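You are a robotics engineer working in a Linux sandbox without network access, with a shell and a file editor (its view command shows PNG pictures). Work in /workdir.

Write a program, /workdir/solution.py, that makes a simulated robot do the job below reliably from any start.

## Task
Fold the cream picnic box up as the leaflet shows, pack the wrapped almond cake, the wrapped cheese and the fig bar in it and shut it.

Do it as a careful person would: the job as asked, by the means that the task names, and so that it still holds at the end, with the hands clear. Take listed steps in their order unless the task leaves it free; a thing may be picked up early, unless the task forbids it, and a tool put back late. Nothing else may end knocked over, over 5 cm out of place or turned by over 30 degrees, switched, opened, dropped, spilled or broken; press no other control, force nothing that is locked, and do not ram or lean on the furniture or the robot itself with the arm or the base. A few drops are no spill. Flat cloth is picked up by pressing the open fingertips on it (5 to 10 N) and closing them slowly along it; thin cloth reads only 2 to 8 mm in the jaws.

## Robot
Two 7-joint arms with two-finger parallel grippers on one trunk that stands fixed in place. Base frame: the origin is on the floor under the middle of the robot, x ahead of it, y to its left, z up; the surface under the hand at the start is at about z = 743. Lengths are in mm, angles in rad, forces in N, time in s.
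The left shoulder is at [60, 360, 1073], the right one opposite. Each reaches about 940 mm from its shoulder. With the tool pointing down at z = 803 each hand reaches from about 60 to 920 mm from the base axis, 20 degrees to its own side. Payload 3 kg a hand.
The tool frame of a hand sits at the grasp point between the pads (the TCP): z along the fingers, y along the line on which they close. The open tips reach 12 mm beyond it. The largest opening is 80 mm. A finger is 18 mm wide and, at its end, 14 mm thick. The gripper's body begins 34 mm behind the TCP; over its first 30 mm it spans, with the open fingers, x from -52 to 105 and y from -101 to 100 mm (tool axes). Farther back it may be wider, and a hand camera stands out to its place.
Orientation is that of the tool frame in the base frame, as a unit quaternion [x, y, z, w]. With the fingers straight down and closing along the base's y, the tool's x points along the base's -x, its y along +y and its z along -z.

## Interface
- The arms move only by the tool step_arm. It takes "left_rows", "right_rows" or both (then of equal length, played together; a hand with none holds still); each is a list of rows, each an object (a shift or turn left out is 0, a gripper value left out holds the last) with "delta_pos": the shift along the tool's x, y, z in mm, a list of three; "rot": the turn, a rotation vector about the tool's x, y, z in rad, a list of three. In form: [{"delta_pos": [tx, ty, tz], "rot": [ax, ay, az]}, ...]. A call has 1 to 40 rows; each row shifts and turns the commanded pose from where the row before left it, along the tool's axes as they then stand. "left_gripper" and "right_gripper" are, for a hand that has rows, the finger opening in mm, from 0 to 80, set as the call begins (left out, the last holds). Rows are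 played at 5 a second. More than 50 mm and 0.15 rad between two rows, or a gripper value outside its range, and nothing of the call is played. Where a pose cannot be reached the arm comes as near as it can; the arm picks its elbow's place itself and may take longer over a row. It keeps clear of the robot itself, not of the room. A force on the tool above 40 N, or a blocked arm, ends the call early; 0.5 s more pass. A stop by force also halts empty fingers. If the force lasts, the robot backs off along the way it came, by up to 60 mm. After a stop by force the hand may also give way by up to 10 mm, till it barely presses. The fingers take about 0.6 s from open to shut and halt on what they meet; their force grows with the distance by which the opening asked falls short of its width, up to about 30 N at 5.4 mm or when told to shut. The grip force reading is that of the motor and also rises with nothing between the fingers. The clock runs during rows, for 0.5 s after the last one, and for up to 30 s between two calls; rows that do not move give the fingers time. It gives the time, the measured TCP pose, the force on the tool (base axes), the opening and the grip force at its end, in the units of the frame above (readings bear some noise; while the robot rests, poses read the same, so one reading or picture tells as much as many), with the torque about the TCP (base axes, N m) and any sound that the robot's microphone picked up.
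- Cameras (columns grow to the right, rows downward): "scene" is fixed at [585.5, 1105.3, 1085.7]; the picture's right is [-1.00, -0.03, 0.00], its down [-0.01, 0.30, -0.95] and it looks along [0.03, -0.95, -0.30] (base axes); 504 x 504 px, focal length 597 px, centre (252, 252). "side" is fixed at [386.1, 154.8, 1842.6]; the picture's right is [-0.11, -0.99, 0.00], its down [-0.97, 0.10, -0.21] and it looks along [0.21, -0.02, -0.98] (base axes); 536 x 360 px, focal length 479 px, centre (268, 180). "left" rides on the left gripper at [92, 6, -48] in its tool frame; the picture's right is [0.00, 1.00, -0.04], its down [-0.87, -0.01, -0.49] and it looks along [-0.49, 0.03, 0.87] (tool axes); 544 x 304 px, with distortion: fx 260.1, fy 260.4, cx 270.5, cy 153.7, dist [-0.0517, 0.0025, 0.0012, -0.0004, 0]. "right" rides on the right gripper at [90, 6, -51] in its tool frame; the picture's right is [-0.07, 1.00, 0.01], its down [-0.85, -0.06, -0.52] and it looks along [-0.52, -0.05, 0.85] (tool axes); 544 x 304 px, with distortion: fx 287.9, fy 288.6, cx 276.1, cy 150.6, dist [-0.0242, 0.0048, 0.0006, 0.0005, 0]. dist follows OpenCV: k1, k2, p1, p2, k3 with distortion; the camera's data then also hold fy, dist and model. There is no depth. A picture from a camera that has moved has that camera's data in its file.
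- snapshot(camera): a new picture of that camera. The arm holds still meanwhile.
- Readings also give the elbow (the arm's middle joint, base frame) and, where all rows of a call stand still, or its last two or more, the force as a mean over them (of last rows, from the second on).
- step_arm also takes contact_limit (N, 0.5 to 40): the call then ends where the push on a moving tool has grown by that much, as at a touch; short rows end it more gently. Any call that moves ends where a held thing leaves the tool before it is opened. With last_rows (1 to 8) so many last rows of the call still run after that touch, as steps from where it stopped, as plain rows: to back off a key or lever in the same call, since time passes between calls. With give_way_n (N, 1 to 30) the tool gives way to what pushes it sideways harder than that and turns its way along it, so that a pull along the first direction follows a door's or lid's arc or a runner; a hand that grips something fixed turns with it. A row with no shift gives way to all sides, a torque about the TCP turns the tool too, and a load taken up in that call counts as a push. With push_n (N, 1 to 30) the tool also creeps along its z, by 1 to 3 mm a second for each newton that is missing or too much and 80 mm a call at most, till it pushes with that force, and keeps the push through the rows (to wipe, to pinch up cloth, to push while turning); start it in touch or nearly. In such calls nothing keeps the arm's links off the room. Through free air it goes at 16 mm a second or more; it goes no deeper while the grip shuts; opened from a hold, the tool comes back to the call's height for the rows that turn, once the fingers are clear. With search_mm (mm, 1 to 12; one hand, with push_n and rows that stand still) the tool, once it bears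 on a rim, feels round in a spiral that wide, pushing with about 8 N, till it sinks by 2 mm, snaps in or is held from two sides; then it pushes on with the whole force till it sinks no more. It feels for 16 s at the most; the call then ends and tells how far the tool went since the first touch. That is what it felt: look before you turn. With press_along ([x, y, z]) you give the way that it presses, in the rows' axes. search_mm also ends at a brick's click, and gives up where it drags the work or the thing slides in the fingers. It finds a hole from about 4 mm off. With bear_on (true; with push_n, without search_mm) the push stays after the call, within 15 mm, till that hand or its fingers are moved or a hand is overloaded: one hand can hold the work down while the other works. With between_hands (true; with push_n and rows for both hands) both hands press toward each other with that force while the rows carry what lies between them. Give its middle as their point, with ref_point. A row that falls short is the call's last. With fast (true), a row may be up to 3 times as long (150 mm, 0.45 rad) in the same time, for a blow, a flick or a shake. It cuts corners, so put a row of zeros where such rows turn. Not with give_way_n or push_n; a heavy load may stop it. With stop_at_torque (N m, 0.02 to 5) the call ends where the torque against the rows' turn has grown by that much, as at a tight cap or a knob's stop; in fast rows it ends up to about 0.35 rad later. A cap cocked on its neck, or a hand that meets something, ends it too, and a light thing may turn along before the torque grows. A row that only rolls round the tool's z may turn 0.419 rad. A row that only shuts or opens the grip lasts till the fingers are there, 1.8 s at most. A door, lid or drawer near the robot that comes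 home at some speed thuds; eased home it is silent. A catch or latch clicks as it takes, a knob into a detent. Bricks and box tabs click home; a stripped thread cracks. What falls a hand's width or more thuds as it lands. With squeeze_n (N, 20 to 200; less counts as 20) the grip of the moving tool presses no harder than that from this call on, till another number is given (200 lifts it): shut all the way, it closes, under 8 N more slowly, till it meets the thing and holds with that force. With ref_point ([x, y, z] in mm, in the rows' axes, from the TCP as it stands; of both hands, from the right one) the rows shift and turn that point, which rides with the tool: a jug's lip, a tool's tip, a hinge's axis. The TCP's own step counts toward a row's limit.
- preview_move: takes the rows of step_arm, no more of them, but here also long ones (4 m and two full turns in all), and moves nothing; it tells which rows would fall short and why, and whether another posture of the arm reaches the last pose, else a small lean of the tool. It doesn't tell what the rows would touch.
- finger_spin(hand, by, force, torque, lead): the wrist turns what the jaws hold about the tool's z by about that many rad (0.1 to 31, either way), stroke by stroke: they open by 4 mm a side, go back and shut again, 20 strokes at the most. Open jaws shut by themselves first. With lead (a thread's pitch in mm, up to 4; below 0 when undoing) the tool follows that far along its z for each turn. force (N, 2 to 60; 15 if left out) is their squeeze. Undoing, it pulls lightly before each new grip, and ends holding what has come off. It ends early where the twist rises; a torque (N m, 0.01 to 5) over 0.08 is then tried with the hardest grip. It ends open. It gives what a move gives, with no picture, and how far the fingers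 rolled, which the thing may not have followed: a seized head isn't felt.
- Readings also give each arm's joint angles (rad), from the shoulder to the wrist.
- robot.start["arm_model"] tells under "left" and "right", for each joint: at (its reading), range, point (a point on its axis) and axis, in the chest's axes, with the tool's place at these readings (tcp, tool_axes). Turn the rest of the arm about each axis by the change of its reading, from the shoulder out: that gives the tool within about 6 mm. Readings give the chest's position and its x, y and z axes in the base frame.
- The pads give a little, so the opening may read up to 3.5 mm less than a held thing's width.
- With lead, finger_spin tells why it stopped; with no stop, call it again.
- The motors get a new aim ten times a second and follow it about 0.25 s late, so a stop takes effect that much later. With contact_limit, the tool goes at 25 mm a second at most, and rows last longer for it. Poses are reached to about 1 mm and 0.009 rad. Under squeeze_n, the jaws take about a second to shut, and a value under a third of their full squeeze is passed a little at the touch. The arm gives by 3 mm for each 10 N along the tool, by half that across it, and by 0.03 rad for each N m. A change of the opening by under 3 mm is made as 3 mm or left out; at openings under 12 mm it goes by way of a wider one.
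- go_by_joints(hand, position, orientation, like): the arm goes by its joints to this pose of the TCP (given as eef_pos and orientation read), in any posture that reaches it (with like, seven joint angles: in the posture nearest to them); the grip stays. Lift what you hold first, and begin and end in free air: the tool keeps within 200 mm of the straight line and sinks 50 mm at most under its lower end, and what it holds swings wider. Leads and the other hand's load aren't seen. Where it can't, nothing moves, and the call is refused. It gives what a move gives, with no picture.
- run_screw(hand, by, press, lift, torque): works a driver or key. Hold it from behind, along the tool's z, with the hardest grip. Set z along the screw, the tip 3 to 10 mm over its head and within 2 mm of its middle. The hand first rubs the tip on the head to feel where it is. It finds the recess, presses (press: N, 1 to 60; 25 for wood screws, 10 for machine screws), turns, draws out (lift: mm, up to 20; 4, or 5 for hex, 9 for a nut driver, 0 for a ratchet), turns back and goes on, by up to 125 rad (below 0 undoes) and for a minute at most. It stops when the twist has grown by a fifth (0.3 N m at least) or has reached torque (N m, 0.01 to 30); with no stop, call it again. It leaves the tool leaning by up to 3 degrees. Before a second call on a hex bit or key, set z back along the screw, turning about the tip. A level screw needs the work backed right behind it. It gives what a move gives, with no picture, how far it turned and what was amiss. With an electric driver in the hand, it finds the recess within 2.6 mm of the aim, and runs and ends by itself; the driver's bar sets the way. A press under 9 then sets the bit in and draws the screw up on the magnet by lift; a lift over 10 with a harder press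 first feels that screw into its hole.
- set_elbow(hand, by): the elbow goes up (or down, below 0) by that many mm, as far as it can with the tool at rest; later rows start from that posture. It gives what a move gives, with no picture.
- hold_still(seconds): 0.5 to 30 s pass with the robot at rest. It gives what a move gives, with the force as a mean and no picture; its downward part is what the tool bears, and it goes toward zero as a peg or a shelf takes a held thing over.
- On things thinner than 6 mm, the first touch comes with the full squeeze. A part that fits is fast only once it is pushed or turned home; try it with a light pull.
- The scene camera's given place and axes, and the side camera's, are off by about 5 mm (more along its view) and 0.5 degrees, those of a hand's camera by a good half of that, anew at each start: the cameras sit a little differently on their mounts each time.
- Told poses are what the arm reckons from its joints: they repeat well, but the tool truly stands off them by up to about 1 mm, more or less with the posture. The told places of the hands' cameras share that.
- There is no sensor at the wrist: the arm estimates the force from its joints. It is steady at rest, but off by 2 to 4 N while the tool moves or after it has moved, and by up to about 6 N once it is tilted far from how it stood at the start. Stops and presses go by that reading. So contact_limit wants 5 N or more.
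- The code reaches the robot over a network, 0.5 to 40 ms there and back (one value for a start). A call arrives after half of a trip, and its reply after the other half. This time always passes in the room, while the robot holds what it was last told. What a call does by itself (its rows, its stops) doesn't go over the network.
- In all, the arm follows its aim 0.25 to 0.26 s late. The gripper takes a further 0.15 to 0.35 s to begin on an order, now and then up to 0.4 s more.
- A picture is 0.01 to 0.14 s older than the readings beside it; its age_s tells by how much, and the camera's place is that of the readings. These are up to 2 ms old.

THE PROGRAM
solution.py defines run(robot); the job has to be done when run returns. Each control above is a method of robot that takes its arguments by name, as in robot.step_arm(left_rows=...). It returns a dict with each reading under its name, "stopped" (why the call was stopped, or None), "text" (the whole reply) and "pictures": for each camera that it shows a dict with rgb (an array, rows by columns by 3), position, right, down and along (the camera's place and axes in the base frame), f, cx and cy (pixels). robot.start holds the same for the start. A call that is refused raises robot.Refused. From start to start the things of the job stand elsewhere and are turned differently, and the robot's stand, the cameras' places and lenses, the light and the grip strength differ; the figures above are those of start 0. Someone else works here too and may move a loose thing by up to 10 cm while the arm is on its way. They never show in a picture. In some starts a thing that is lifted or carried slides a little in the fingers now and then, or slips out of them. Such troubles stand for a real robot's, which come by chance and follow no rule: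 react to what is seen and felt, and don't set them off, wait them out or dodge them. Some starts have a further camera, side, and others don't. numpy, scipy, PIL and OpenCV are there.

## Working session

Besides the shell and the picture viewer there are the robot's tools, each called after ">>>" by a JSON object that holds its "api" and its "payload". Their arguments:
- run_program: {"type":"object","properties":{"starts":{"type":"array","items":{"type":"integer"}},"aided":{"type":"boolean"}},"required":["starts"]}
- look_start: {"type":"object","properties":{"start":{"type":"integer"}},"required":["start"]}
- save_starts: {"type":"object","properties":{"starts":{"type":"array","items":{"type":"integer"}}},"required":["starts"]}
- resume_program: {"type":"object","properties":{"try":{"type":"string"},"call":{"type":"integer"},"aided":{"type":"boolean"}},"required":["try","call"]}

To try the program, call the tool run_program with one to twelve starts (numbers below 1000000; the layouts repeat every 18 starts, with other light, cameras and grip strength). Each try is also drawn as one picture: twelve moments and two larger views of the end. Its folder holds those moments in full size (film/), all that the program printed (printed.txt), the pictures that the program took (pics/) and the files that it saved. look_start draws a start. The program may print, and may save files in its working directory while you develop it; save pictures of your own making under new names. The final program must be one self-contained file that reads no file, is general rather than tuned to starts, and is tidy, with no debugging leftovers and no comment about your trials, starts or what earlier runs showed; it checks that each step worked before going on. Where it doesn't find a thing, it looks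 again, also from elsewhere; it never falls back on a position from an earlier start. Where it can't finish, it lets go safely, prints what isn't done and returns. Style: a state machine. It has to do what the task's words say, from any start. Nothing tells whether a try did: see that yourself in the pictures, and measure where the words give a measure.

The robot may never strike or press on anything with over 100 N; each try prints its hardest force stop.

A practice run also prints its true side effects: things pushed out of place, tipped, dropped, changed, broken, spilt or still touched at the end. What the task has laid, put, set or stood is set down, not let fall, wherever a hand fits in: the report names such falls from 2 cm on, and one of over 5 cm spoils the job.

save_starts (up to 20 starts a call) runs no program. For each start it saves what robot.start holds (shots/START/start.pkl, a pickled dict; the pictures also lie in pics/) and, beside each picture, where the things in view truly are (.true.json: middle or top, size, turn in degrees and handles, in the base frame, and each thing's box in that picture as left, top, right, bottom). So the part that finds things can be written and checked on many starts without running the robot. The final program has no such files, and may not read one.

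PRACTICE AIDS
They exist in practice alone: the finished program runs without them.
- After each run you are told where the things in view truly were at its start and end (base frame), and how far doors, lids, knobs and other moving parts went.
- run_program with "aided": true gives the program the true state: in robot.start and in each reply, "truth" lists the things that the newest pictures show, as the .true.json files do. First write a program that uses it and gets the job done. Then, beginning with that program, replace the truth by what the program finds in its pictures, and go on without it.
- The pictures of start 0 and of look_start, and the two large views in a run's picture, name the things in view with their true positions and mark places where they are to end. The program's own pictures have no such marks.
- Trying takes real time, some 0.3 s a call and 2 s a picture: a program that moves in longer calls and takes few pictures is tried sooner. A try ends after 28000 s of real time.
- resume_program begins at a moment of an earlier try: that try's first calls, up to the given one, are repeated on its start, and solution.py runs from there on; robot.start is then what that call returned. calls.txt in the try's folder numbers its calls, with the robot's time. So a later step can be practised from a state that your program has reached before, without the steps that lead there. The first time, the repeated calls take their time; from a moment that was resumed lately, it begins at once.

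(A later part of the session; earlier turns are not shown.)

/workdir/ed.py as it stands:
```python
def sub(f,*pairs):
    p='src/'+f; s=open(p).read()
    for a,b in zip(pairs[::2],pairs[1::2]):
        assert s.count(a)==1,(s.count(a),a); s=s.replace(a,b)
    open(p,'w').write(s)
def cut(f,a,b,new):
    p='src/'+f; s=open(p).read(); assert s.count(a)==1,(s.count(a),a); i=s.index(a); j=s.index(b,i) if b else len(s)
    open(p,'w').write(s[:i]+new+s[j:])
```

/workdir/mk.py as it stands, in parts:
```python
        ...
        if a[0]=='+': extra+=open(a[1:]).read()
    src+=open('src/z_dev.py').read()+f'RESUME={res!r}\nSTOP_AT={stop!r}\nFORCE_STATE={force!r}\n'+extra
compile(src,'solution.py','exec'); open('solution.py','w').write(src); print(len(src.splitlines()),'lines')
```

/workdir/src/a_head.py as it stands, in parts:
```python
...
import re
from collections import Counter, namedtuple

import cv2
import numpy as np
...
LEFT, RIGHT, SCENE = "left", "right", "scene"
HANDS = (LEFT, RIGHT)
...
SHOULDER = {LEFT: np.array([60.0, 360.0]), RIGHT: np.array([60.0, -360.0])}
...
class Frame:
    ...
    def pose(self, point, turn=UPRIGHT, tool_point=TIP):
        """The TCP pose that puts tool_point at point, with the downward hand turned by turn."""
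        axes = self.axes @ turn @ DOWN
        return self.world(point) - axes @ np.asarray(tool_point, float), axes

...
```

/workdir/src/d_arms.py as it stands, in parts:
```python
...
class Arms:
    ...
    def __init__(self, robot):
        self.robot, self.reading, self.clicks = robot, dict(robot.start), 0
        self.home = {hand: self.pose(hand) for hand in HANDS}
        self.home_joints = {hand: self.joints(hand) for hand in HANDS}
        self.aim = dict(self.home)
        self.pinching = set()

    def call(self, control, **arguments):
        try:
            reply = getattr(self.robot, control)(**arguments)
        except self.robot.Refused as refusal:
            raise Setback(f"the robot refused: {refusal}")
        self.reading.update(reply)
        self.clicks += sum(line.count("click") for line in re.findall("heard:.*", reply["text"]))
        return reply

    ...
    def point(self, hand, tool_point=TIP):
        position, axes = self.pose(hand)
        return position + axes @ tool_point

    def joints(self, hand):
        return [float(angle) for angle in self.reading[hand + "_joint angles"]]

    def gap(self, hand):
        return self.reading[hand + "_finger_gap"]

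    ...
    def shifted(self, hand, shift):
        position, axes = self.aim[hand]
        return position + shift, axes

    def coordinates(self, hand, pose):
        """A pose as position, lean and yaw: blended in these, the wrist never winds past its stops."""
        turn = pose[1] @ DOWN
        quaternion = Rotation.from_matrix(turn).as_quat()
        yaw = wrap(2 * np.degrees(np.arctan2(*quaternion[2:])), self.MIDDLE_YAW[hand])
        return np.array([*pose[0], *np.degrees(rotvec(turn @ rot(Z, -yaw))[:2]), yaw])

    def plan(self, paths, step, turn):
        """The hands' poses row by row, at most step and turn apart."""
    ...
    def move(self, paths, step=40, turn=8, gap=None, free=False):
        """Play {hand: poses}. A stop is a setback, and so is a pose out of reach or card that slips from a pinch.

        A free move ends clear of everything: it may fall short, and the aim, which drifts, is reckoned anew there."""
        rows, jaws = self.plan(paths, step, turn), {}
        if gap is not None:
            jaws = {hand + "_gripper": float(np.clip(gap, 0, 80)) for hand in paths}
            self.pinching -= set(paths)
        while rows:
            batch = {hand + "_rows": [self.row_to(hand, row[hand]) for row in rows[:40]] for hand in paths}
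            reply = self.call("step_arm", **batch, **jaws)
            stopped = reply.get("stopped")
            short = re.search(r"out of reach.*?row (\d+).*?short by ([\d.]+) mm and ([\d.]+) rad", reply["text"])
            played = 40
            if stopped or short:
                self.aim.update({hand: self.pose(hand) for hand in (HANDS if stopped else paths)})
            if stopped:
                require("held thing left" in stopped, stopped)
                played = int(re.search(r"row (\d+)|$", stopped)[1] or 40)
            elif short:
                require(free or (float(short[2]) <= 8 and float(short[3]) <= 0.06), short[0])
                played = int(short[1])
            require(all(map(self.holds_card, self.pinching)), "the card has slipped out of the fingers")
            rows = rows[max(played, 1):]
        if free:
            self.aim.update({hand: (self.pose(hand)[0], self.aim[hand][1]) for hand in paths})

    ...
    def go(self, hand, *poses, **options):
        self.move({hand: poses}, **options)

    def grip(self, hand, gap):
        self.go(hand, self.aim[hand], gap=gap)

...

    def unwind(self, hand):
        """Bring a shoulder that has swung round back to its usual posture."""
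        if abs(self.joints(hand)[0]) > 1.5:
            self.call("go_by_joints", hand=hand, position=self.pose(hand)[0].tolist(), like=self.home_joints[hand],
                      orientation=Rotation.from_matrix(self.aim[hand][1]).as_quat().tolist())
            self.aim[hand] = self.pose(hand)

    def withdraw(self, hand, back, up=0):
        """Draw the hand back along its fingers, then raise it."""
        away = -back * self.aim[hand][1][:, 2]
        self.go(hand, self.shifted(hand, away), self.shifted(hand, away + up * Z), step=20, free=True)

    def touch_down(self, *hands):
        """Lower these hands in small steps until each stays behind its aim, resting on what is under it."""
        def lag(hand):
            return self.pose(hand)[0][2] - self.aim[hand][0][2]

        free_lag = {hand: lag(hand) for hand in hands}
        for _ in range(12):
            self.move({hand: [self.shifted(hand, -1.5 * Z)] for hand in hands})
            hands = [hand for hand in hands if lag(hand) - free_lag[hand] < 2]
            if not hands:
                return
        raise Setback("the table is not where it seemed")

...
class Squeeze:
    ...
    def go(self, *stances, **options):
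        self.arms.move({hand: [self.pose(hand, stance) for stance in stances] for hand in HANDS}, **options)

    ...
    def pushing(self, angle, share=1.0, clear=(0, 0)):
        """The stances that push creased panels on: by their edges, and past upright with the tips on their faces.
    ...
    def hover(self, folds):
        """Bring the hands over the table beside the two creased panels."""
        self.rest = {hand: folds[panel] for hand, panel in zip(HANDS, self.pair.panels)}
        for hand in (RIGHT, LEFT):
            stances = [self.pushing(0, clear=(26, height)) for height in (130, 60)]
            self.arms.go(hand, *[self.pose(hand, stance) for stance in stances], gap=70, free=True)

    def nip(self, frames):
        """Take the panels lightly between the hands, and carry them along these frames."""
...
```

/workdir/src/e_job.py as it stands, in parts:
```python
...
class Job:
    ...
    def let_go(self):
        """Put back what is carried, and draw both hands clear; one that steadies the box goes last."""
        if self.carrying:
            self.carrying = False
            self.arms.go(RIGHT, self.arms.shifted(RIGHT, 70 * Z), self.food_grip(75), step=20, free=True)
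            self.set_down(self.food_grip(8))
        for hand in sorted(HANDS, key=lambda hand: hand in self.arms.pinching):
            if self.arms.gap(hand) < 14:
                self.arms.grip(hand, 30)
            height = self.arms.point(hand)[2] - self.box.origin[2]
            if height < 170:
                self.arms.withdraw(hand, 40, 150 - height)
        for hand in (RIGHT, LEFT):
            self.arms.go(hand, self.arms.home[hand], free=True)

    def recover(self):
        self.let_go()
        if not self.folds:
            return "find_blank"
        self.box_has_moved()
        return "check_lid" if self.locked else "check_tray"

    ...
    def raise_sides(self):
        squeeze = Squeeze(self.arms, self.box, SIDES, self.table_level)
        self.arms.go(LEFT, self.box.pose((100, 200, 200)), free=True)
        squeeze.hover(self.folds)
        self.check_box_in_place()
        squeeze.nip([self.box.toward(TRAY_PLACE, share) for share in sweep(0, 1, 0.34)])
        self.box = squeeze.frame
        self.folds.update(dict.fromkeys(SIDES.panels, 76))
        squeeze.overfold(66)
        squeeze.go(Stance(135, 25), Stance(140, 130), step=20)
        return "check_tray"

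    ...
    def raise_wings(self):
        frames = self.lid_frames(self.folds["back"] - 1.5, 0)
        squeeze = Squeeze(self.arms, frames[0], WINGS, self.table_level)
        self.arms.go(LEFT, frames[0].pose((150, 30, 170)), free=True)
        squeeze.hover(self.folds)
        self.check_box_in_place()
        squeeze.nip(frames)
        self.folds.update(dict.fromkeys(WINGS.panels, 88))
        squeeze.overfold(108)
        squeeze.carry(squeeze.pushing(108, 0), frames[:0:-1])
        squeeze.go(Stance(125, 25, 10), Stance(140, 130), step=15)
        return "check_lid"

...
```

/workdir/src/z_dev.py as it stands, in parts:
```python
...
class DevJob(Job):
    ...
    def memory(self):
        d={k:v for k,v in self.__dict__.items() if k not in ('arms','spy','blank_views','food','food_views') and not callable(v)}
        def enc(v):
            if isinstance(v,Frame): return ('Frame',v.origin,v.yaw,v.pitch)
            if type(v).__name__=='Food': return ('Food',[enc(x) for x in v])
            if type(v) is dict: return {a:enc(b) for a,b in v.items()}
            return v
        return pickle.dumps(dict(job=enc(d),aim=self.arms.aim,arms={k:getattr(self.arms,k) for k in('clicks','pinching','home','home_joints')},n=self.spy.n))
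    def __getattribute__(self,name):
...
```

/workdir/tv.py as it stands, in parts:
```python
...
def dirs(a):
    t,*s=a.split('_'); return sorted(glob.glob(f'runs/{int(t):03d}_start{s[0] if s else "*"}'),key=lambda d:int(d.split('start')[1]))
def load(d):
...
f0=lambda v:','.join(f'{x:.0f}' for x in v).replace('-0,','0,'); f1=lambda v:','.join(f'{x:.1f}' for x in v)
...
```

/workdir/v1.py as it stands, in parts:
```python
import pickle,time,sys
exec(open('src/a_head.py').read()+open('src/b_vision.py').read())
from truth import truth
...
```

```bash
cd /workdir && python3 - <<'E'
from tv import *
for d,ns in (('59_121',(39,40,59,77)),('59_112',(37,38,39)),('59_116',(36,37,38))):
    T=load(dirs(d)[0])
    for e in T:
        if e['kind']=='call' and e['n'] in ns:
            l=e['last']; print(d,e['n'],l['t'],e['args'],l['left_joint angles'],l['right_joint angles'],l['left_elbow'],l['right_elbow'])
            if e['n']==40: print(l['text'][:1500])
E
```

```text
59_121 39 79.1 {'left_rows': 4, 'right_rows': 4} [2.14, -1.279, -1.976, 1.939, -1.431, 1.098, 0.897] [1.073, 0.969, 0.094, 1.396, -0.117, 0.78, 1.159] [291.8, 581.9, 1133.0] [199.9, -87.0, 1185.0]
59_121 40 83.3 {'left_rows': 21, 'right_rows': 21} [2.058, -1.222, -1.944, 2.077, -1.428, 1.087, 0.948] [1.038, 0.995, 0.094, 1.306, -0.11, 0.845, 1.108] [271.9, 596.0, 1153.1] [211.0, -89.1, 1176.1]
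t: 83.3
left_eef_pos: [609.1, 311.2, 777.6]
left_orientation: [-0.027, 1.0, 0.003, 0.003]
left_ft_force: [3.5, 1.9, -0.4]
left_moment: [-0.17, 0.01, 0.03]
left_finger_gap: 69.9
left_gripper_force: 0.1
left_joint angles: [2.058, -1.222, -1.944, 2.077, -1.428, 1.087, 0.948]
left_elbow: [271.9, 596.0, 1153.1]
right_eef_pos: [390.9, 301.0, 775.7]
right_orientation: [-0.027, 1.0, -0.001, 0.002]
right_ft_force: [-2.0, -1.4, 1.0]
right_moment: [-0.07, 0.06, -0.03]
right_finger_gap: 70.2
right_gripper_force: 0.0
right_joint angles: [1.038, 0.995, 0.094, 1.306, -0.11, 0.845, 1.108]
right_elbow: [211.0, -89.1, 1176.1]
left joints allow a turn about the tool's z of: [4.538, -1.047]
right joints allow a turn about the tool's z of: [1.222, -5.061]
chest position: [-0.0, -0.0, 1073.2]
chest axes: [[1.0, 0.0, 0.0], [0.0, 1.0, 0.0], [0.0, 0.0, 1.0]]
stops so far: 1
stopped in row 19 (left hand): the arm was blocked (hand on something outside); the commanded pose is now the measured one
59_121 59 119.3 {'left_rows': 20, 'right_rows': 20} [2.054, -1.241, -1.951, 2.075, -1.438, 1.087, 0.941] [0.632, 1.141, 0.688, 1.281, -0.761, 0.979, 1.398] [271.1, 598.0, 1146.1] [282.0, -132.0, 1146.9]
59_121 77 154.7 {'left_rows': 17, 'right_rows': 17} [2.056, -1.236, -1.953, 2.077, -1.44, 1.086, 0.949] [0.738, 1.089, 0.518, 1.283, -0.59, 0.918, 1.326] [272.0, 596.9, 1148.0] [264.1, -119.0, 1155.9]
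59_112 37 66.4 {'left_rows': 4, 'right_rows': 4} [-0.251, 0.681, 0.305, 2.032, -0.415, 0.485, 0.408] [1.047, 0.977, 0.127, 1.396, -0.148, 0.778, 1.173] [318.1, 400.0, 1269.0] [205.1, -88.0, 1182.0]
59_112 38 71.4 {'left_rows': 21, 'right_rows': 21} [-0.138, 0.546, 0.199, 2.204, -0.262, 0.403, 0.323] [1.005, 1.011, 0.129, 1.286, -0.136, 0.859, 1.11] [293.1, 375.9, 1301.0] [218.0, -91.0, 1171.0]
59_112 39 74.7 {'left_rows': 14, 'right_rows': 14} [-0.171, 0.66, 0.255, 1.969, -0.152, 0.881, 0.227] [1.222, 0.99, -0.122, 1.415, -0.367, 0.613, 1.396] [316.0, 382.9, 1273.9] [175.0, -72.9, 1177.9]
59_116 36 69.7 {'left_rows': 13} [1.534, -1.148, -1.569, 2.112, -1.204, 1.358, 0.513] [0.541, 0.475, 0.264, 1.817, 0.023, 0.754, -0.866] [131.9, 651.1, 1202.9] [233.2, -231.0, 1318.1]
59_116 37 73.4 {'right_rows': 15, 'right_gripper': 70.0} [1.532, -1.148, -1.569, 2.114, -1.204, 1.356, 0.51] [1.187, 0.822, -0.009, 1.511, 0.017, 0.81, 1.119] [131.1, 651.1, 1203.2] [168.9, -93.8, 1227.9]
59_116 38 75.1 {'left_rows': 8, 'left_gripper': 70.0} [1.946, -1.171, -1.709, 1.986, -1.25, 1.297, 0.763] [1.185, 0.82, -0.009, 1.511, 0.017, 0.81, 1.119] [244.1, 604.9, 1186.2] [168.9, -93.8, 1227.9]
```

```bash
cd /workdir && cat > qv.py <<'E'
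"""qv.py try_start from to : joints per call"""
from tv import *
T=load(dirs(sys.argv[1])[0]); a,b=map(int,sys.argv[2:4])
for e in T:
    if e['kind']=='call' and a<=e['n']<=b and e['name'] not in('snapshot','hold_still'):
        l=e['last']; print(e['n'],e['name'][:6],e['stack'][-1][0][:8],*[f"{h[0].upper()} {f1(l[h+'_joint angles'])} e({f0(l[h+'_elbow'])}) p({f0(l[h+'_eef_pos'])})" for h in('left','right') if h+'_rows' in e['args'] or e['args'].get('hand')==h])
E
python3 qv.py 59_121 0 36; echo; python3 qv.py 59_116 0 38; cat kin.py jv.py; python3 - <<'E'
import pickle
s=pickle.load(open('/workdir/shots/0/start.pkl','rb')); print(s['arm_model']['left'])
E
```

```text
2 step_a look L -0.2,0.4,-0.0,1.9,0.3,0.9,-2.0 e(242,402,1341) p(662,472,949) R 0.4,0.9,0.3,1.1,-0.2,1.1,-0.9 e(323,-221,1207) p(697,91,936)
6 step_a look L -0.1,0.0,-0.1,2.3,-0.0,0.8,-0.5 e(145,377,1388) p(553,465,972) R 0.6,0.9,0.1,1.0,-0.0,1.4,0.5 e(295,-180,1212) p(630,127,962)
10 step_a crease_s L -0.0,0.5,-0.2,1.8,0.1,0.9,0.1 e(274,376,1319) p(710,463,950) R 0.7,0.7,0.1,1.7,-0.1,0.7,0.5 e(268,-186,1255) p(540,105,809)
11 step_a crease_s R 0.8,1.0,0.1,1.4,-0.1,0.8,0.6 e(272,-138,1185) p(521,194,769)
12 step_a crease_s L 0.1,1.1,-0.1,1.1,0.1,0.9,0.4 e(378,320,1135) p(831,291,769)
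14 step_a crease_s L 0.1,1.2,-0.1,1.1,0.1,0.9,0.4 e(380,320,1123) p(831,291,753) R 0.8,1.0,0.1,1.4,-0.1,0.8,0.6 e(274,-135,1175) p(521,194,753)
15 step_a crease_s L 0.1,1.2,-0.1,1.1,0.1,0.9,0.4 e(380,320,1123) p(831,291,752) R 0.8,1.0,0.1,1.4,-0.1,0.8,0.6 e(274,-135,1174) p(522,194,752)
16 step_a crease_s L 0.1,1.2,-0.1,1.1,0.1,0.9,0.4 e(380,320,1122) p(831,291,751) R 0.8,1.0,0.1,1.4,-0.1,0.8,0.6 e(274,-135,1173) p(522,194,750)
17 step_a crease_s L 0.1,1.2,-0.1,1.1,0.1,0.9,0.4 e(381,320,1121) p(831,291,750) R 0.8,1.0,0.1,1.4,-0.1,0.8,0.6 e(274,-135,1173) p(522,194,750)
18 step_a crease_s L 0.1,1.2,-0.1,1.1,0.1,0.9,0.4 e(381,321,1120) p(831,291,750) R 0.8,1.0,0.1,1.4,-0.1,0.8,0.6 e(274,-134,1172) p(522,195,750)
19 step_a crease_s L 0.1,1.2,-0.1,1.1,0.1,0.9,0.4 e(380,320,1125) p(830,291,752) R 0.8,1.0,0.1,1.4,-0.1,0.8,0.6 e(274,-135,1173) p(522,193,752)
20 step_a crease_s L 0.2,1.1,-0.1,1.2,0.1,0.8,0.4 e(377,319,1140) p(822,290,757) R 0.8,1.0,0.1,1.3,-0.1,0.9,0.6 e(276,-134,1169) p(526,196,755)
21 step_a crease_s L -0.2,1.1,0.4,1.2,-0.6,0.8,0.7 e(377,385,1146) p(823,291,760) R 0.8,1.1,0.2,1.2,-0.1,1.0,0.6 e(282,-135,1153) p(526,196,757)
22 step_a crease_s L -0.4,0.7,0.4,2.1,-0.8,0.4,0.7 e(318,425,1262) p(655,313,760) R 1.0,1.0,0.2,1.4,-0.0,0.9,1.1 e(211,-90,1177) p(343,298,758)
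23 step_a crease_s L -0.5,0.8,0.5,2.0,-1.0,0.4,0.8 e(317,452,1253) p(651,314,756) R 1.0,1.0,0.2,1.3,-0.0,0.9,1.1 e(212,-89,1172) p(343,299,754)
24 step_a crease_s L -0.6,0.7,0.7,2.1,-0.8,0.6,0.7 e(298,465,1270) p(627,312,784) R 1.1,0.9,0.1,1.4,-0.1,0.8,1.1 e(201,-90,1192) p(371,300,785)
26 step_a crease_s L -0.6,0.8,0.6,2.0,-0.8,0.6,0.6 e(313,465,1251) p(646,312,768) R 1.1,0.9,0.1,1.4,-0.1,0.8,1.1 e(196,-88,1192) p(354,297,768)
27 step_a crease_s L -0.7,0.6,0.8,2.0,-0.6,0.8,0.5 e(267,457,1306) p(655,313,879) R 1.1,0.7,0.1,1.5,-0.1,0.9,1.2 e(180,-116,1254) p(345,296,880)
28 step_a look L -2.0,0.7,1.6,2.4,-0.7,0.9,-1.4 e(59,580,1314) p(502,490,948) R 0.4,0.5,0.4,1.8,-0.1,0.8,-0.7 e(241,-240,1317) p(519,114,935)
29 go_by_ look L 1.3,-1.4,-1.4,2.4,-1.2,1.5,-1.0 e(45,681,1129) p(502,490,948)
33 step_a raise_si L 1.5,-1.1,-1.6,2.1,-1.2,1.3,0.5 e(131,647,1212) p(588,512,950)
34 step_a raise_si R 1.1,0.8,0.1,1.5,-0.1,0.8,1.2 e(185,-101,1228) p(334,298,822)
35 step_a raise_si L 2.1,-1.2,-1.9,1.9,-1.3,1.2,0.8 e(291,577,1152) p(667,315,820)

2 step_a look L 0.2,-0.1,-0.1,2.6,0.2,0.7,-1.7 e(101,361,1397) p(490,302,942) R 0.3,0.4,0.3,1.9,0.1,0.8,-1.1 e(242,-286,1334) p(607,-29,941)
6 step_a look L 0.1,-0.6,0.3,2.9,0.2,0.9,-0.1 e(-64,351,1375) p(339,252,965) R 0.6,0.4,0.0,1.8,0.0,1.0,0.4 e(228,-243,1327) p(580,19,963)
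10 step_a crease_s L -0.3,-0.2,0.5,2.7,0.2,0.7,1.0 e(71,325,1398) p(465,296,946) R 0.4,0.5,0.1,2.2,-0.1,0.5,-0.4 e(254,-269,1320) p(536,-94,806)
11 step_a crease_s R 0.6,0.5,0.1,2.2,-0.1,0.4,-0.1 e(249,-229,1305) p(470,-32,766)
12 step_a crease_s L -0.1,0.7,0.3,1.9,-0.4,0.5,1.5 e(327,358,1260) p(662,228,768)
14 step_a crease_s L -0.1,0.7,0.3,1.9,-0.5,0.5,1.5 e(334,356,1250) p(661,228,751) R 0.6,0.6,0.1,2.2,-0.2,0.4,-0.1 e(257,-223,1295) p(470,-32,750)
15 step_a crease_s L -0.1,0.8,0.3,1.9,-0.5,0.5,1.5 e(335,355,1250) p(661,228,750) R 0.6,0.6,0.1,2.2,-0.2,0.4,-0.1 e(258,-223,1294) p(470,-32,749)
16 step_a crease_s L -0.1,0.8,0.3,1.9,-0.5,0.5,1.5 e(336,355,1248) p(661,228,747) R 0.6,0.6,0.1,2.2,-0.2,0.4,-0.1 e(259,-222,1292) p(470,-32,747)
17 step_a crease_s L -0.1,0.8,0.3,1.9,-0.5,0.5,1.5 e(336,355,1247) p(662,228,746) R 0.6,0.6,0.1,2.2,-0.2,0.4,-0.1 e(259,-222,1292) p(470,-32,746)
18 step_a crease_s L -0.1,0.8,0.3,1.9,-0.5,0.5,1.5 e(337,355,1247) p(662,228,746) R 0.6,0.6,0.1,2.2,-0.2,0.4,-0.1 e(260,-221,1291) p(470,-32,744)
19 step_a crease_s L -0.1,0.8,0.3,1.9,-0.5,0.5,1.5 e(337,355,1246) p(662,228,746) R 0.6,0.6,0.1,2.2,-0.2,0.4,-0.1 e(260,-222,1291) p(470,-32,744)
20 step_a crease_s R 0.6,0.6,0.1,2.2,-0.2,0.4,-0.1 e(261,-222,1290) p(470,-32,744)
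21 step_a crease_s L -0.1,0.8,0.3,1.9,-0.5,0.5,1.5 e(336,354,1248) p(662,227,747) R 0.6,0.6,0.1,2.2,-0.2,0.4,-0.1 e(259,-222,1292) p(470,-32,746)
22 step_a crease_s L -0.1,0.7,0.3,1.9,-0.5,0.5,1.5 e(333,355,1252) p(658,224,751) R 0.6,0.6,0.1,2.2,-0.1,0.4,-0.2 e(257,-218,1292) p(473,-27,750)
23 step_a crease_s L 0.0,0.7,0.2,1.9,-0.6,0.5,1.6 e(328,334,1258) p(658,225,754) R 0.6,0.6,0.1,2.1,-0.1,0.6,-0.1 e(258,-215,1289) p(473,-28,752)
24 step_a crease_s L -0.3,0.7,0.4,2.0,-0.7,0.3,0.7 e(321,422,1259) p(657,312,755) R 1.1,1.0,0.1,1.4,0.1,0.8,1.0 e(198,-84,1181) p(345,289,752)
25 step_a crease_s L -0.4,0.7,0.4,2.0,-0.7,0.3,0.7 e(320,424,1259) p(655,313,755) R 1.1,1.0,0.1,1.3,0.1,0.9,1.0 e(196,-81,1175) p(343,298,753)
26 step_a crease_s L -0.5,0.8,0.5,2.0,-0.9,0.4,0.8 e(319,449,1251) p(651,315,752) R 1.1,1.0,0.1,1.3,0.1,0.9,1.0 e(198,-80,1169) p(343,300,749)
27 step_a crease_s L -0.6,0.7,0.6,2.1,-0.8,0.6,0.6 e(301,461,1269) p(627,312,778) R 1.2,1.0,-0.0,1.4,0.0,0.8,1.1 e(187,-82,1189) p(372,299,779)
29 step_a crease_s L -0.6,0.8,0.6,2.0,-0.8,0.6,0.6 e(316,461,1249) p(646,312,763) R 1.2,1.0,-0.0,1.4,0.0,0.8,1.1 e(181,-79,1188) p(353,298,763)
30 step_a crease_s L -0.7,0.6,0.8,2.0,-0.6,0.8,0.5 e(270,458,1303) p(655,313,874) R 1.2,0.7,-0.0,1.5,0.0,0.9,1.1 e(166,-108,1251) p(344,297,874)
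31 step_a look L -2.0,0.7,1.6,2.5,-0.7,0.9,-1.4 e(56,568,1325) p(491,495,939) R 0.5,0.5,0.3,1.8,0.0,0.8,-0.9 e(233,-231,1318) p(525,123,938)
32 go_by_ look L 1.2,-1.4,-1.4,2.4,-1.2,1.5,-1.0 e(36,681,1127) p(492,494,939)
36 step_a raise_si L 1.5,-1.1,-1.6,2.1,-1.2,1.4,0.5 e(132,651,1203) p(587,509,945)
37 step_a raise_si R 1.2,0.8,-0.0,1.5,0.0,0.8,1.1 e(169,-94,1228) p(330,297,816)
38 step_a raise_si L 1.9,-1.2,-1.7,2.0,-1.2,1.3,0.8 e(244,605,1186) p(646,359,899)
import pickle,numpy as np
from scipy.spatial.transform import Rotation as Rot
S=pickle.load(open('/workdir/shots/3/start.pkl','rb'))
M=S['arm_model']; CH=np.array(S['chest position']),np.array(S['chest axes']).T
def fk(h,q):
    m=M[h]; R=CH[1].copy(); t=CH[0].copy(); ax=[];pt=[]
    for j,a in zip(m['joints'],q):
        u=np.array(j['axis']);p=np.array(j['point'])
        ax.append(R@u); pt.append(R@p+t)
        Q=Rot.from_rotvec(u/np.linalg.norm(u)*(a-j['at'])).as_matrix()
        t=t+R@(p-Q@p); R=R@Q
    tcp=R@np.array(m['tcp'])+t
    J=np.array([np.r_[np.cross(a,tcp-p)/1000,a] for a,p in zip(ax,pt)]).T
    return tcp,R@np.array(m['tool_axes']).T,J,np.array(pt),np.array(ax)
from tv import *
for d in sum([dirs(a) for a in sys.argv[1:]],[]):
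    T=load(d); o=[]
    for h in('left','right'):
        C=[e for e in T if e['kind']=='call' and h+'_rows' in e['args']]; was=False
        for e in C:
            q=e['last'][h+'_joint angles']; bad=abs(q[0])>1.0 or abs(q[2])>1.7
            if bad!=was: o.append(f"{h[0]}{e['n']}{e['stack'][0][0]}({f1(q[:3])})@{f0(e['last'][h+'_eef_pos'])}" if bad else f"-{e['n']}")
            was=bad
    print(d[5:],*o)
{'at': [0.04119, 0.02932, 0.00244, 2.10522, -0.00035, 1.00705, 0.04067], 'range': [[-2.86234, 2.86234], [-1.72788, 1.72788], [-2.86234, 2.86234], [0.10472, 3.03687], [-2.86234, 2.86234], [-0.57596, 3.12414], [-3.64774, 2.07694]], 'point': [[60.0, 360.0, 0.0], [60.0, 360.0, 0.0], [69.2, 359.6, 315.9], [151.6, 356.0, 313.4], [520.0, 340.0, 178.0], [520.0, 340.0, 178.0], [607.9, 336.2, 71.0]], 'axis': [[0.0, 0.0, -1.0], [0.0411, 0.9992, 0.0], [-0.0293, 0.0012, -0.9996], [0.0435, 0.9991, -0.0001], [-0.8445, 0.0368, 0.5343], [0.0437, 0.999, 0.0002], [0.0, -0.0002, 1.0]], 'slides': [False, False, False, False, False, False, False], 'tcp': [607.9, 336.2, -29.0], 'tool_axes': [[-1.0, 0.003, 0.0], [0.003, 1.0, 0.0002], [0.0, 0.0002, -1.0]]}
```

```bash
cd /workdir && cat > solution.py <<'E'
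import numpy as np
def run(robot):
    r=robot.start
    def show(tag,r,h='left'): print(tag,r['t'],np.round(r[h+'_joint angles'],2).tolist(),r[h+'_elbow'],r[h+'_eef_pos'],r['text'].split('\n')[-1][:200])
    show('start',r)
    p,q=r['left_eef_pos'],r['left_orientation']
    show('elbow',robot.set_elbow(hand='left',by=300))
    for by in (300,-100,100):
        try: show('elbow',robot.set_elbow(hand='left',by=by))
        except robot.Refused as e: print('ref',e)
    for like in ([-0.4,0.1,0,2.4,0,0.8,-1.9],[-0.4,0.5,0,2.4,0,0.8,-1.9],[0,0.5,0,2.1,0,0.8,-1.9],[0,0,0,2.1,0,1.0,0]):
        try: show('joints',robot.go_by_joints(hand='left',position=p,orientation=q,like=like))
        except robot.Refused as e: print('ref',e)
    open('/nonexistent')
E
```

```text
(no output)
```

>>> {"api": "resume_program", "payload": {"try": "059_start121", "call": 28, "aided": true}}

```text
start 121: the program crashed; ended at 71 s after 8 calls; force stops 0; side effects: none; picture: runs/060_start121/film.png
truly, at the start (base frame, mm): cream picnic box middle [675.0, 242.0, 738.0], turned 18.0 degrees; wrapped almond cake middle [669.0, -98.0, 759.0], turned -37.0 degrees; cream picnic box inside top [675.0, 244.0, 740.0], turned 18.0 degrees; wrapped cheese middle [644.0, -168.0, 757.0], turned 147.0 degrees; fig bar middle [592.0, -244.0, 757.0], turned -28.0 degrees; cream picnic box left back ear middle [521.0, 326.0, 738.0], turned to 0.0 degrees (shut 90.0, open 0.0); cream picnic box left side middle [559.0, 205.0, 738.0], turned to 0.0 degrees (shut 90.0, open 0.0); cream picnic box back wall middle [637.0, 364.0, 738.0], turned to -0.0 degrees (shut 90.0, open 0.0); picnic serving board middle [650.0, -179.0, 743.0], turned -32.0 degrees; cream picnic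 box left lid wing middle [492.0, 450.0, 738.0], turned to 0.0 degrees (shut 90.0, open 0.0); cream picnic box lid middle [600.0, 480.0, 738.0], turned to 0.0 degrees (shut 90.0, open 0.0); cream picnic box left front ear middle [597.0, 84.0, 738.0], turned to -0.0 degrees (shut 90.0, open 0.0); cream picnic box right back ear middle [754.0, 400.0, 738.0], turned to 0.0 degrees (shut 90.0, open 0.0); cream picnic box front wall middle [714.0, 121.0, 738.0], turned to -0.0 degrees (shut 90.0, open 0.0); cream picnic box right side middle [792.0, 279.0, 738.0], turned to 0.0 degrees (shut 90.0, open 0.0); cream picnic box wall top middle [722.0, 93.0, 738.0], turned to -0.0 degrees (shut 90.0, open 0.0)
truly, at the end (base frame, mm): cream picnic box middle [499.0, 306.0, 739.0], turned 3.0 degrees; wrapped almond cake middle [669.0, -98.0, 759.0], turned -37.0 degrees; cream picnic box inside top [499.0, 307.0, 740.0], turned 3.0 degrees; wrapped cheese middle [644.0, -168.0, 757.0], turned 147.0 degrees; fig bar middle [592.0, -244.0, 757.0], turned -28.0 degrees; cream picnic box inner wall middle [508.0, 121.0, 740.0], turned to 0.3 degrees (shut 90.0, open 0.0); cream picnic box wall top middle [507.0, 150.0, 739.0], turned to 0.5 degrees (shut 90.0, open 0.0); cream picnic box front wall middle [505.0, 179.0, 739.0], turned to 0.9 degrees (shut 90.0, open 0.0); cream picnic box back wall middle [492.0, 433.0, 739.0], turned to -0.0 degrees (shut 90.0, open 0.0); cream picnic box lid middle [486.0, 555.0, 738.0], turned to 0.0 degrees (shut 90.0, open 0.0); cream picnic box right front ear middle [623.0, 184.0, 752.0], turned to -0.0 degrees (shut 90.0, open 0.0); cream picnic box right back ear middle [610.0, 438.0, 753.0], turned to 1.3 degrees (shut 90.0, open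 0.0); cream picnic box left front ear middle [388.0, 172.0, 754.0], turned to -0.0 degrees (shut 90.0, open 0.0); cream picnic box left back ear middle [376.0, 426.0, 754.0], turned to 1.3 degrees (shut 90.0, open 0.0); cream picnic box right lid wing middle [598.0, 564.0, 739.0], turned to 0.0 degrees (shut 90.0, open 0.0); cream picnic box left lid wing middle [374.0, 552.0, 739.0], turned to 0.1 degrees (shut 90.0, open 0.0)
truly, parts that move: cream picnic box left back ear turns from 90 (shut) to 0 (open) degrees: 0 at the start, 0 to 1.3 on the way, 1.3 at the end; cream picnic box left side turns from 90 (shut) to 0 (open) degrees: 0 at the start, 0 to 68.3 on the way, 36.4 at the end; cream picnic box back wall turns from 90 (shut) to 0 (open) degrees: -0 at the start, -1.2 to 1.2 on the way, -0 at the end; cream picnic box left lid wing turns from 90 (shut) to 0 (open) degrees: 0 at the start, 0 to 0.1 on the way, 0.1 at the end; cream picnic box lid turns from 90 (shut) to 0 (open) degrees: 0 at the start, 0 to 0 on the way, 0 at the end; cream picnic box left front ear turns from 90 (shut) to 0 (open) degrees: -0 at the start, -0 to -0 on the way, -0 at the end; cream picnic box right back ear turns from 90 (shut) to 0 (open) degrees: 0 at the start, 0 to 1.3 on the way, 1.3 at the end; cream picnic box front wall turns from 90 (shut) to 0 (open) degrees: -0 at the start, -0 to 1 on the way, 0.9 at the end
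start 56.3 [-1.96, 0.72, 1.62, 2.43, -0.66, 0.94, -1.37] [58.9, 580.1, 1314.0] [501.8, 490.0, 948.1] chest axes: [[1.0, 0.0002, 0.0], [-0.0002, 1.0, 0.0001], [0.0, -0.0001, 1.0]]
elbow 57.9 [-2.16, 0.17, 1.82, 2.47, 0.05, 0.77, -1.89] [109.0, 431.0, 1387.8] [502.1, 489.5, 947.6] chest axes: [[1.0, -0.0001, 0.0], [0.0001, 1.0, 0.0002], [0.0, -0.0002, 1.0]]
elbow 58.7 [-2.16, 0.17, 1.82, 2.47, 0.05, 0.78, -1.89] [109.0, 431.0, 1387.8] [502.0, 489.9, 947.6] chest axes: [[1.0, 0.0, 0.0], [0.0, 1.0, 0.0], [0.0, 0.0, 1.0]]
elbow 60.4 [-1.94, 0.83, 1.62, 2.41, -0.78, 1.01, -1.29] [52.1, 605.2, 1288.1] [502.1, 490.0, 947.6] chest axes: [[1.0, 0.0001, 0.0], [-0.0001, 1.0, -0.0001], [0.0, 0.0001, 1.0]]
elbow 61.9 [-2.09, 0.23, 1.75, 2.47, -0.04, 0.77, -1.83] [101.8, 450.1, 1384.0] [502.1, 489.8, 947.7] chest axes: [[1.0, -0.0001, 0.0], [0.0001, 1.0, 0.0002], [0.0, -0.0002, 1.0]]
joints 65.8 [-0.28, -0.04, -0.06, 2.46, 0.27, 0.8, -2.05] [125.1, 383.8, 1392.1] [501.5, 489.7, 947.7] chest axes: [[1.0, 0.0, 0.0], [0.0, 1.0, 0.0], [0.0, 0.0, 1.0]]
joints 66.7 [-0.28, -0.04, -0.06, 2.46, 0.27, 0.8, -2.05] [125.1, 383.8, 1392.1] [501.4, 489.8, 947.5] chest axes: [[1.0, 0.0, 0.0], [0.0, 1.0, 0.0], [0.0, 0.0, 1.0]]
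joints 67.5 [-0.28, -0.04, -0.06, 2.46, 0.27, 0.8, -2.05] [125.1, 383.8, 1392.1] [501.5, 489.8, 947.5] chest axes: [[1.0, 0.0, 0.0], [0.0, 1.0, 0.0], [0.0, 0.0, 1.0]]
joints 70.8 [1.27, -1.43, -1.44, 2.35, -1.2, 1.46, -1.04] [46.1, 681.8, 1127.9] [502.0, 490.1, 947.9] chest axes: [[1.0, -0.0002, 0.0001], [0.0002, 1.0, 0.0], [-0.0001, 0.0, 1.0]]
Traceback (most recent call last):
  File "solution.py", line 14, in run
    open('/nonexistent')
    ~~~~^^^^^^^^^^^^^^^^
FileNotFoundError: [Errno 2] No such file or directory: '/nonexistent'
```

```bash
cd /workdir && cat ed.py pv.py vl.py && python3 - <<'E'
from ed import *
sub('src/d_arms.py',
'''        self.home_joints = {hand: self.joints(hand) for hand in HANDS}
''','',
'''        except self.robot.Refused as refusal:
''','''        except self.robot.Refused as refusal:
            self.aim = {hand: self.pose(hand) for hand in HANDS}
''',
'''    def joints(self, hand):
        return [float(angle) for angle in self.reading[hand + "_joint angles"]]

''','',
'''        rows, jaws = self.plan(paths, step, turn), {}
''','''        rows, bridge, jaws = self.plan(paths, step, turn), [], {}
''',
'''            rows = rows[max(played, 1):]
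''','''            rows = rows[max(played, len(bridge), 1):]
            if rows:
                bridge = self.plan({hand: [rows[0][hand]] for hand in paths}, step, turn)
                rows = bridge + rows[1:]
''')
cut('src/d_arms.py','    def unwind(','    def withdraw(','''    def unwind(self, hand):
        """Bring an arm whose upper arm has twisted round back to the plain posture, the elbow up."""
        if abs(self.reading[hand + "_joint angles"][2]) < 0.7:
            return
        position, axes = self.aim[hand]
        bearing = np.arctan2(*(position[:2] - SHOULDER[hand])[::-1])
        twist = bearing - np.radians(self.coordinates(hand, self.aim[hand])[5])
        mirror = 1 if hand == RIGHT else -1
        with suppress(Setback):
            self.call("go_by_joints", hand=hand, like=[mirror * bearing, 0.5, 0, 1.9, 0, 0.9, mirror * twist],
                      position=position.tolist(), orientation=Rotation.from_matrix(axes).as_quat().tolist())

''')
sub('src/a_head.py','from collections import Counter, namedtuple\n','from collections import Counter, namedtuple\nfrom contextlib import suppress\n')
sub('src/z_dev.py',",'home','home_joints')",",'home')")
cut('src/e_job.py','        for hand in sorted(HANDS, key=lambda hand: hand in self.arms.pinching):','    def recover(','''        heights = {hand: self.arms.point(hand)[2] - self.box.origin[2] for hand in HANDS}
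        if max(heights.values()) < 100 and not self.arms.pinching:
            self.arms.part(35)
        for hand in sorted(HANDS, key=lambda hand: hand in self.arms.pinching):
            if self.arms.gap(hand) < 14:
                self.arms.grip(hand, 30)
            if heights[hand] < 150:
                self.arms.withdraw(hand, 40, 110 - min(heights[hand], 110))
        for hand in (RIGHT, LEFT):
            self.arms.go(hand, self.arms.home[hand], free=True)

''')
sub('src/d_arms.py','''    def touch_down(''','''    def part(self, distance):
        """Move the hands away from each other, level."""
        way = (self.point(LEFT) - self.point(RIGHT)) * (1, 1, 0)
        way *= distance / np.linalg.norm(way)
        self.move({LEFT: [self.shifted(LEFT, way)], RIGHT: [self.shifted(RIGHT, -way)]}, step=8, free=True)

    def touch_down(''')
E
python3 pv.py 59_121; python3 pv.py 59_121 30 31 32
```

```text
def sub(f,*pairs):
    p='src/'+f; s=open(p).read()
    for a,b in zip(pairs[::2],pairs[1::2]):
        assert s.count(a)==1,(s.count(a),a); s=s.replace(a,b)
    open(p,'w').write(s)
def cut(f,a,b,new):
    p='src/'+f; s=open(p).read(); assert s.count(a)==1,(s.count(a),a); i=s.index(a); j=s.index(b,i) if b else len(s)
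    open(p,'w').write(s[:i]+new+s[j:])
"""pv.py try_start n n ... : mosaic of snapshots -> v/a.png"""
import sys,cv2,numpy as np
from tv import *
ims=[]; A=sys.argv[1:]; sc=1
for a in A:
    if a[0]=='x': sc=float(a[1:])
    elif '_' in a: T={e['n']:e for e in load(dirs(a)[0]) if 'pic' in e}; print(a,[(n,e['args']['camera'][0]) for n,e in T.items()] if len(A)==1 else '')
    else:
        im=cv2.imdecode(T[int(a)]['pic']['rgb'],1)
        if im.shape[0]>304: im=np.pad(im[150:454],((0,0),(20,20),(0,0)))
        ims.append(cv2.resize(im,None,fx=sc,fy=sc,interpolation=cv2.INTER_AREA))
if ims:
    k=2 if sc>.7 else 3; ims+=[0*ims[0]]*(-len(ims)%k); cv2.imwrite('v/a.png',np.vstack([np.hstack(ims[i:i+k]) for i in range(0,len(ims),k)])[...,::-1])
import pickle,time,sys,glob
exec(''.join(open(f).read() for f in sorted(glob.glob('src/[a-y]_*.py'))))
from truth import truth
from tv import load,dirs,MINE,f0,f1
np.set_printoptions(precision=1,suppress=True,linewidth=200)
def views(T,ns,mounts):
    P={e['n']:e for e in T if 'pic' in e}
    return [View(P[n]['args']['camera'],dict(P[n]['pic'],rgb=cv2.imdecode(P[n]['pic']['rgb'],1)),mounts) for n in ns]
59_121 [(1, 's'), (3, 'l'), (4, 'r'), (5, 's'), (7, 'l'), (8, 'r'), (9, 's'), (13, 's'), (30, 'l'), (31, 'r'), (32, 's'), (36, 's'), (47, 's'), (49, 'l'), (50, 'r'), (51, 's'), (55, 's'), (65, 's'), (67, 'l'), (68, 'r'), (69, 's'), (73, 's')]
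59_121 Traceback (most recent call last):
  File "<stdin>", line 2, in <module>
  File "/workdir/ed.py", line 2, in sub
    p='src/'+f; s=open(p).read()
                  ~~~~^^^
FileNotFoundError: [Errno 2] No such file or directory: 'src/src/d_arms.py'
```

View /workdir/v/a.png

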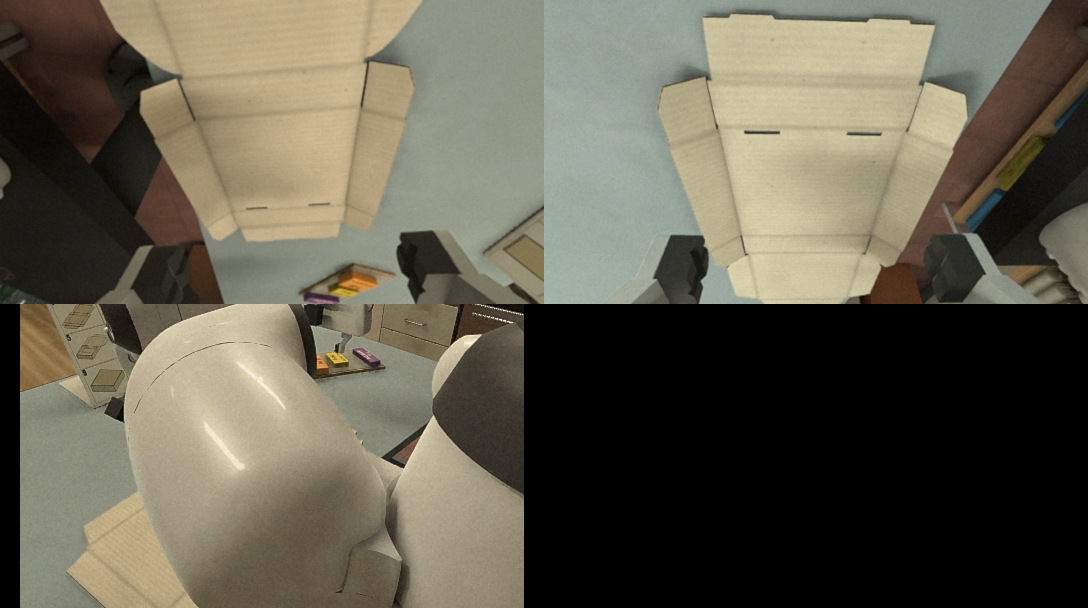

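```bash
cd /workdir && python3 - <<'E'
from ed import *
sub('d_arms.py',
'''        self.home_joints = {hand: self.joints(hand) for hand in HANDS}
''','',
'''        except self.robot.Refused as refusal:
''','''        except self.robot.Refused as refusal:
            self.aim = {hand: self.pose(hand) for hand in HANDS}
''',
'''    def joints(self, hand):
        return [float(angle) for angle in self.reading[hand + "_joint angles"]]

''','',
'''        rows, jaws = self.plan(paths, step, turn), {}
''','''        rows, bridge, jaws = self.plan(paths, step, turn), [], {}
''',
'''            rows = rows[max(played, 1):]
''','''            rows = rows[max(played, len(bridge), 1):]
            if rows:
                bridge = self.plan({hand: [rows[0][hand]] for hand in paths}, step, turn)
                rows = bridge + rows[1:]
''')
cut('d_arms.py','    def unwind(','    def withdraw(','''    def unwind(self, hand):
        """Bring an arm whose upper arm has twisted round back to the plain posture, the elbow up."""
        if abs(self.reading[hand + "_joint angles"][2]) < 0.7:
            return
        position, axes = self.aim[hand]
        bearing = np.arctan2(*(position[:2] - SHOULDER[hand])[::-1])
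        twist = bearing - np.radians(self.coordinates(hand, self.aim[hand])[5])
        mirror = 1 if hand == RIGHT else -1
        with suppress(Setback):
            self.call("go_by_joints", hand=hand, like=[mirror * bearing, 0.5, 0, 1.9, 0, 0.9, mirror * twist],
                      position=position.tolist(), orientation=Rotation.from_matrix(axes).as_quat().tolist())

''')
sub('a_head.py','from collections import Counter, namedtuple\n','from collections import Counter, namedtuple\nfrom contextlib import suppress\n')
sub('z_dev.py',",'home','home_joints')",",'home')")
cut('e_job.py','        for hand in sorted(HANDS, key=lambda hand: hand in self.arms.pinching):','    def recover(','''        heights = {hand: self.arms.point(hand)[2] - self.box.origin[2] for hand in HANDS}
        if max(heights.values()) < 100 and not self.arms.pinching:
            self.arms.part(35)
        for hand in sorted(HANDS, key=lambda hand: hand in self.arms.pinching):
            if self.arms.gap(hand) < 14:
                self.arms.grip(hand, 30)
            if heights[hand] < 150:
                self.arms.withdraw(hand, 40, max(0, 110 - heights[hand]))
        for hand in (RIGHT, LEFT):
            self.arms.go(hand, self.arms.home[hand], free=True)
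            self.arms.unwind(hand)

''')
sub('d_arms.py','''    def touch_down(''','''    def part(self, distance):
        """Move the hands away from each other, level."""
        way = (self.point(LEFT) - self.point(RIGHT)) * (1, 1, 0)
        way *= distance / np.linalg.norm(way)
        self.move({LEFT: [self.shifted(LEFT, way)], RIGHT: [self.shifted(RIGHT, -way)]}, step=8, free=True)

    def touch_down(''',
'''        for hand in (RIGHT, LEFT):
            stances = [self.pushing(0, clear=(26, height)) for height in (130, 60)]
            self.arms.go(hand, *[self.pose(hand, stance) for stance in stances], gap=70, free=True)
''','''        stances = [self.pushing(0, clear=(26, height)) for height in (130, 60)]
        for hand in HANDS:
            self.arms.go(hand, *[self.pose(hand, stance) for stance in stances], gap=70, free=True)
''')
sub('e_job.py','''        self.arms.go(LEFT, self.box.pose((100, 200, 200)), free=True)
        squeeze.hover''','''        self.arms.move({LEFT: [self.box.pose((150, 200, 200))], RIGHT: [self.box.pose((-170, -190, 170))]}, free=True)
        squeeze.hover''',
'''        self.arms.go(LEFT, frames[0].pose((150, 30, 170)), free=True)
''','''        self.arms.go(LEFT, frames[0].pose((150, 30, 170)), free=True)
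''')
E
python3 qv.py 59_112 85 135 | cut -c1-150
```

```text
85 step_a raise_fr R 0.3,0.9,0.4,1.8,0.1,0.3,0.4 e(326,-233,1213) p(568,115,765)
86 step_a raise_fr L -0.6,0.7,0.5,2.1,-0.1,0.7,-1.6 e(290,468,1278) p(604,374,774) R 0.3,0.9,0.4,1.8,0.1,0.3,0.4 e(321,-231,1220) p(567,123,780)
87 step_a raise_fr R 0.6,0.9,0.4,1.5,0.1,0.5,0.6 e(296,-182,1212) p(563,227,847)
89 step_a raise_fr R 0.3,0.7,0.4,1.8,0.2,0.4,0.5 e(292,-244,1272) p(566,127,868)
90 step_a look R 0.2,0.4,0.7,2.0,-0.2,0.7,-0.7 e(229,-278,1340) p(474,101,949)
92 step_a look R 0.6,0.4,0.4,2.0,-0.3,0.7,0.9 e(189,-223,1340) p(398,176,949)
95 step_a roll_fro L -0.6,0.6,0.5,2.2,-0.1,0.4,-1.6 e(279,469,1289) p(599,372,775) R 0.7,0.5,0.3,2.0,-0.6,0.9,0.7 e(199,-203,1323) p(399,119,882)
96 step_a roll_fro R 0.7,0.6,0.3,1.9,-0.7,0.8,0.8 e(229,-175,1282) p(399,120,798)
97 step_a roll_fro R 1.0,0.9,0.2,1.4,-0.8,1.3,0.9 e(198,-98,1211) p(390,216,814)
98 step_a roll_fro R 1.0,0.9,0.2,1.4,-0.8,1.3,0.8 e(207,-97,1199) p(418,219,815)
99 step_a roll_fro R 0.7,1.0,0.4,1.3,-0.5,0.9,0.6 e(264,-126,1176) p(426,277,791)
100 step_a roll_fro R 0.3,1.0,0.8,1.6,-0.9,0.9,-1.8 e(333,-219,1183) p(461,196,791)
101 step_a roll_fro R 0.3,1.1,0.8,1.6,-0.9,0.9,-1.8 e(333,-217,1180) p(460,199,790)
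102 step_a roll_fro R 0.3,1.1,0.8,1.6,-0.9,0.9,-1.8 e(332,-214,1180) p(460,202,790)
103 step_a roll_fro R 0.3,1.1,0.8,1.5,-0.9,1.0,-1.8 e(332,-212,1177) p(461,205,790)
104 step_a roll_fro R 0.3,1.1,0.8,1.5,-0.9,1.0,-1.8 e(331,-210,1176) p(460,208,790)
105 step_a roll_fro R 0.3,1.1,0.8,1.5,-0.9,1.0,-1.8 e(330,-207,1174) p(460,212,790)
106 step_a roll_fro R 0.3,1.1,0.8,1.5,-0.9,1.0,-1.8 e(329,-203,1172) p(460,215,790)
107 step_a roll_fro R 0.4,1.1,0.8,1.4,-0.9,1.1,-1.8 e(321,-185,1162) p(460,215,782)
108 step_a roll_fro R 0.4,1.1,0.8,1.4,-0.9,1.2,-1.8 e(316,-175,1155) p(460,209,773)
109 step_a lock_fro R 0.5,1.1,0.7,1.3,-0.9,1.2,-1.8 e(313,-168,1149) p(460,208,766)
110 step_a lock_fro R 0.5,1.1,0.7,1.4,-0.9,1.2,-1.8 e(316,-173,1153) p(460,204,766)
111 step_a lock_fro R 0.3,1.1,0.8,1.5,-0.9,0.9,-1.8 e(337,-213,1165) p(459,202,765)
113 step_a lock_fro R 0.4,1.1,0.8,1.4,-0.9,1.1,-1.8 e(325,-191,1160) p(459,202,765)
114 step_a lock_fro R 0.4,1.1,0.8,1.4,-0.9,1.1,-1.8 e(325,-189,1159) p(460,201,763)
115 step_a lock_fro R 0.3,1.1,0.8,1.5,-0.9,0.9,-1.8 e(335,-206,1158) p(460,202,754)
116 step_a lock_fro R 0.3,1.1,0.8,1.5,-0.9,0.9,-1.8 e(335,-206,1158) p(460,202,754)
117 step_a lock_fro R 0.3,1.0,0.9,1.6,-0.8,1.0,-1.8 e(323,-222,1209) p(460,201,841)
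118 step_a release L -0.6,0.6,0.5,2.2,-0.1,0.4,-1.6 e(279,469,1289) p(598,372,774)
119 step_a release L -0.8,0.4,0.7,2.2,0.0,0.6,-1.7 e(224,447,1342) p(598,382,872)
120 step_a look L -1.0,-0.0,0.7,2.5,0.3,0.8,-2.1 e(134,380,1391) p(506,493,942) R 0.0,0.5,0.9,1.9,-0.4,0.7,-0.6 e(269,-297,1315) p(492,116,943)
124 step_a move_box L -1.1,0.0,0.5,2.3,0.2,0.9,-2.2 e(136,410,1387) p(505,594,983)
125 step_a pinch R 0.3,1.0,0.8,1.4,-0.8,1.1,-1.9 e(329,-214,1187) p(510,204,846)
127 step_a pinch R 0.3,1.2,0.8,1.4,-0.9,1.0,-1.9 e(335,-200,1145) p(509,204,766)
128 step_a pinch R 0.3,1.2,0.8,1.4,-0.9,1.0,-1.9 e(335,-200,1145) p(509,204,766)
129 step_a move_box R 0.0,1.2,0.8,1.4,-0.9,1.0,-2.6 e(370,-289,1148) p(627,66,767)
130 step_a release R 0.0,1.2,0.8,1.4,-0.9,1.0,-2.6 e(370,-289,1148) p(627,66,767)
131 step_a release R -0.0,1.0,0.9,1.5,-0.9,1.1,-2.6 e(356,-304,1199) p(628,66,866)
132 step_a look L -1.0,-0.2,0.7,2.5,0.4,1.0,-2.3 e(95,322,1396) p(486,464,1001) R -0.1,0.6,0.9,1.8,-0.3,0.9,-0.9 e(276,-319,1315) p(548,73,974)
```

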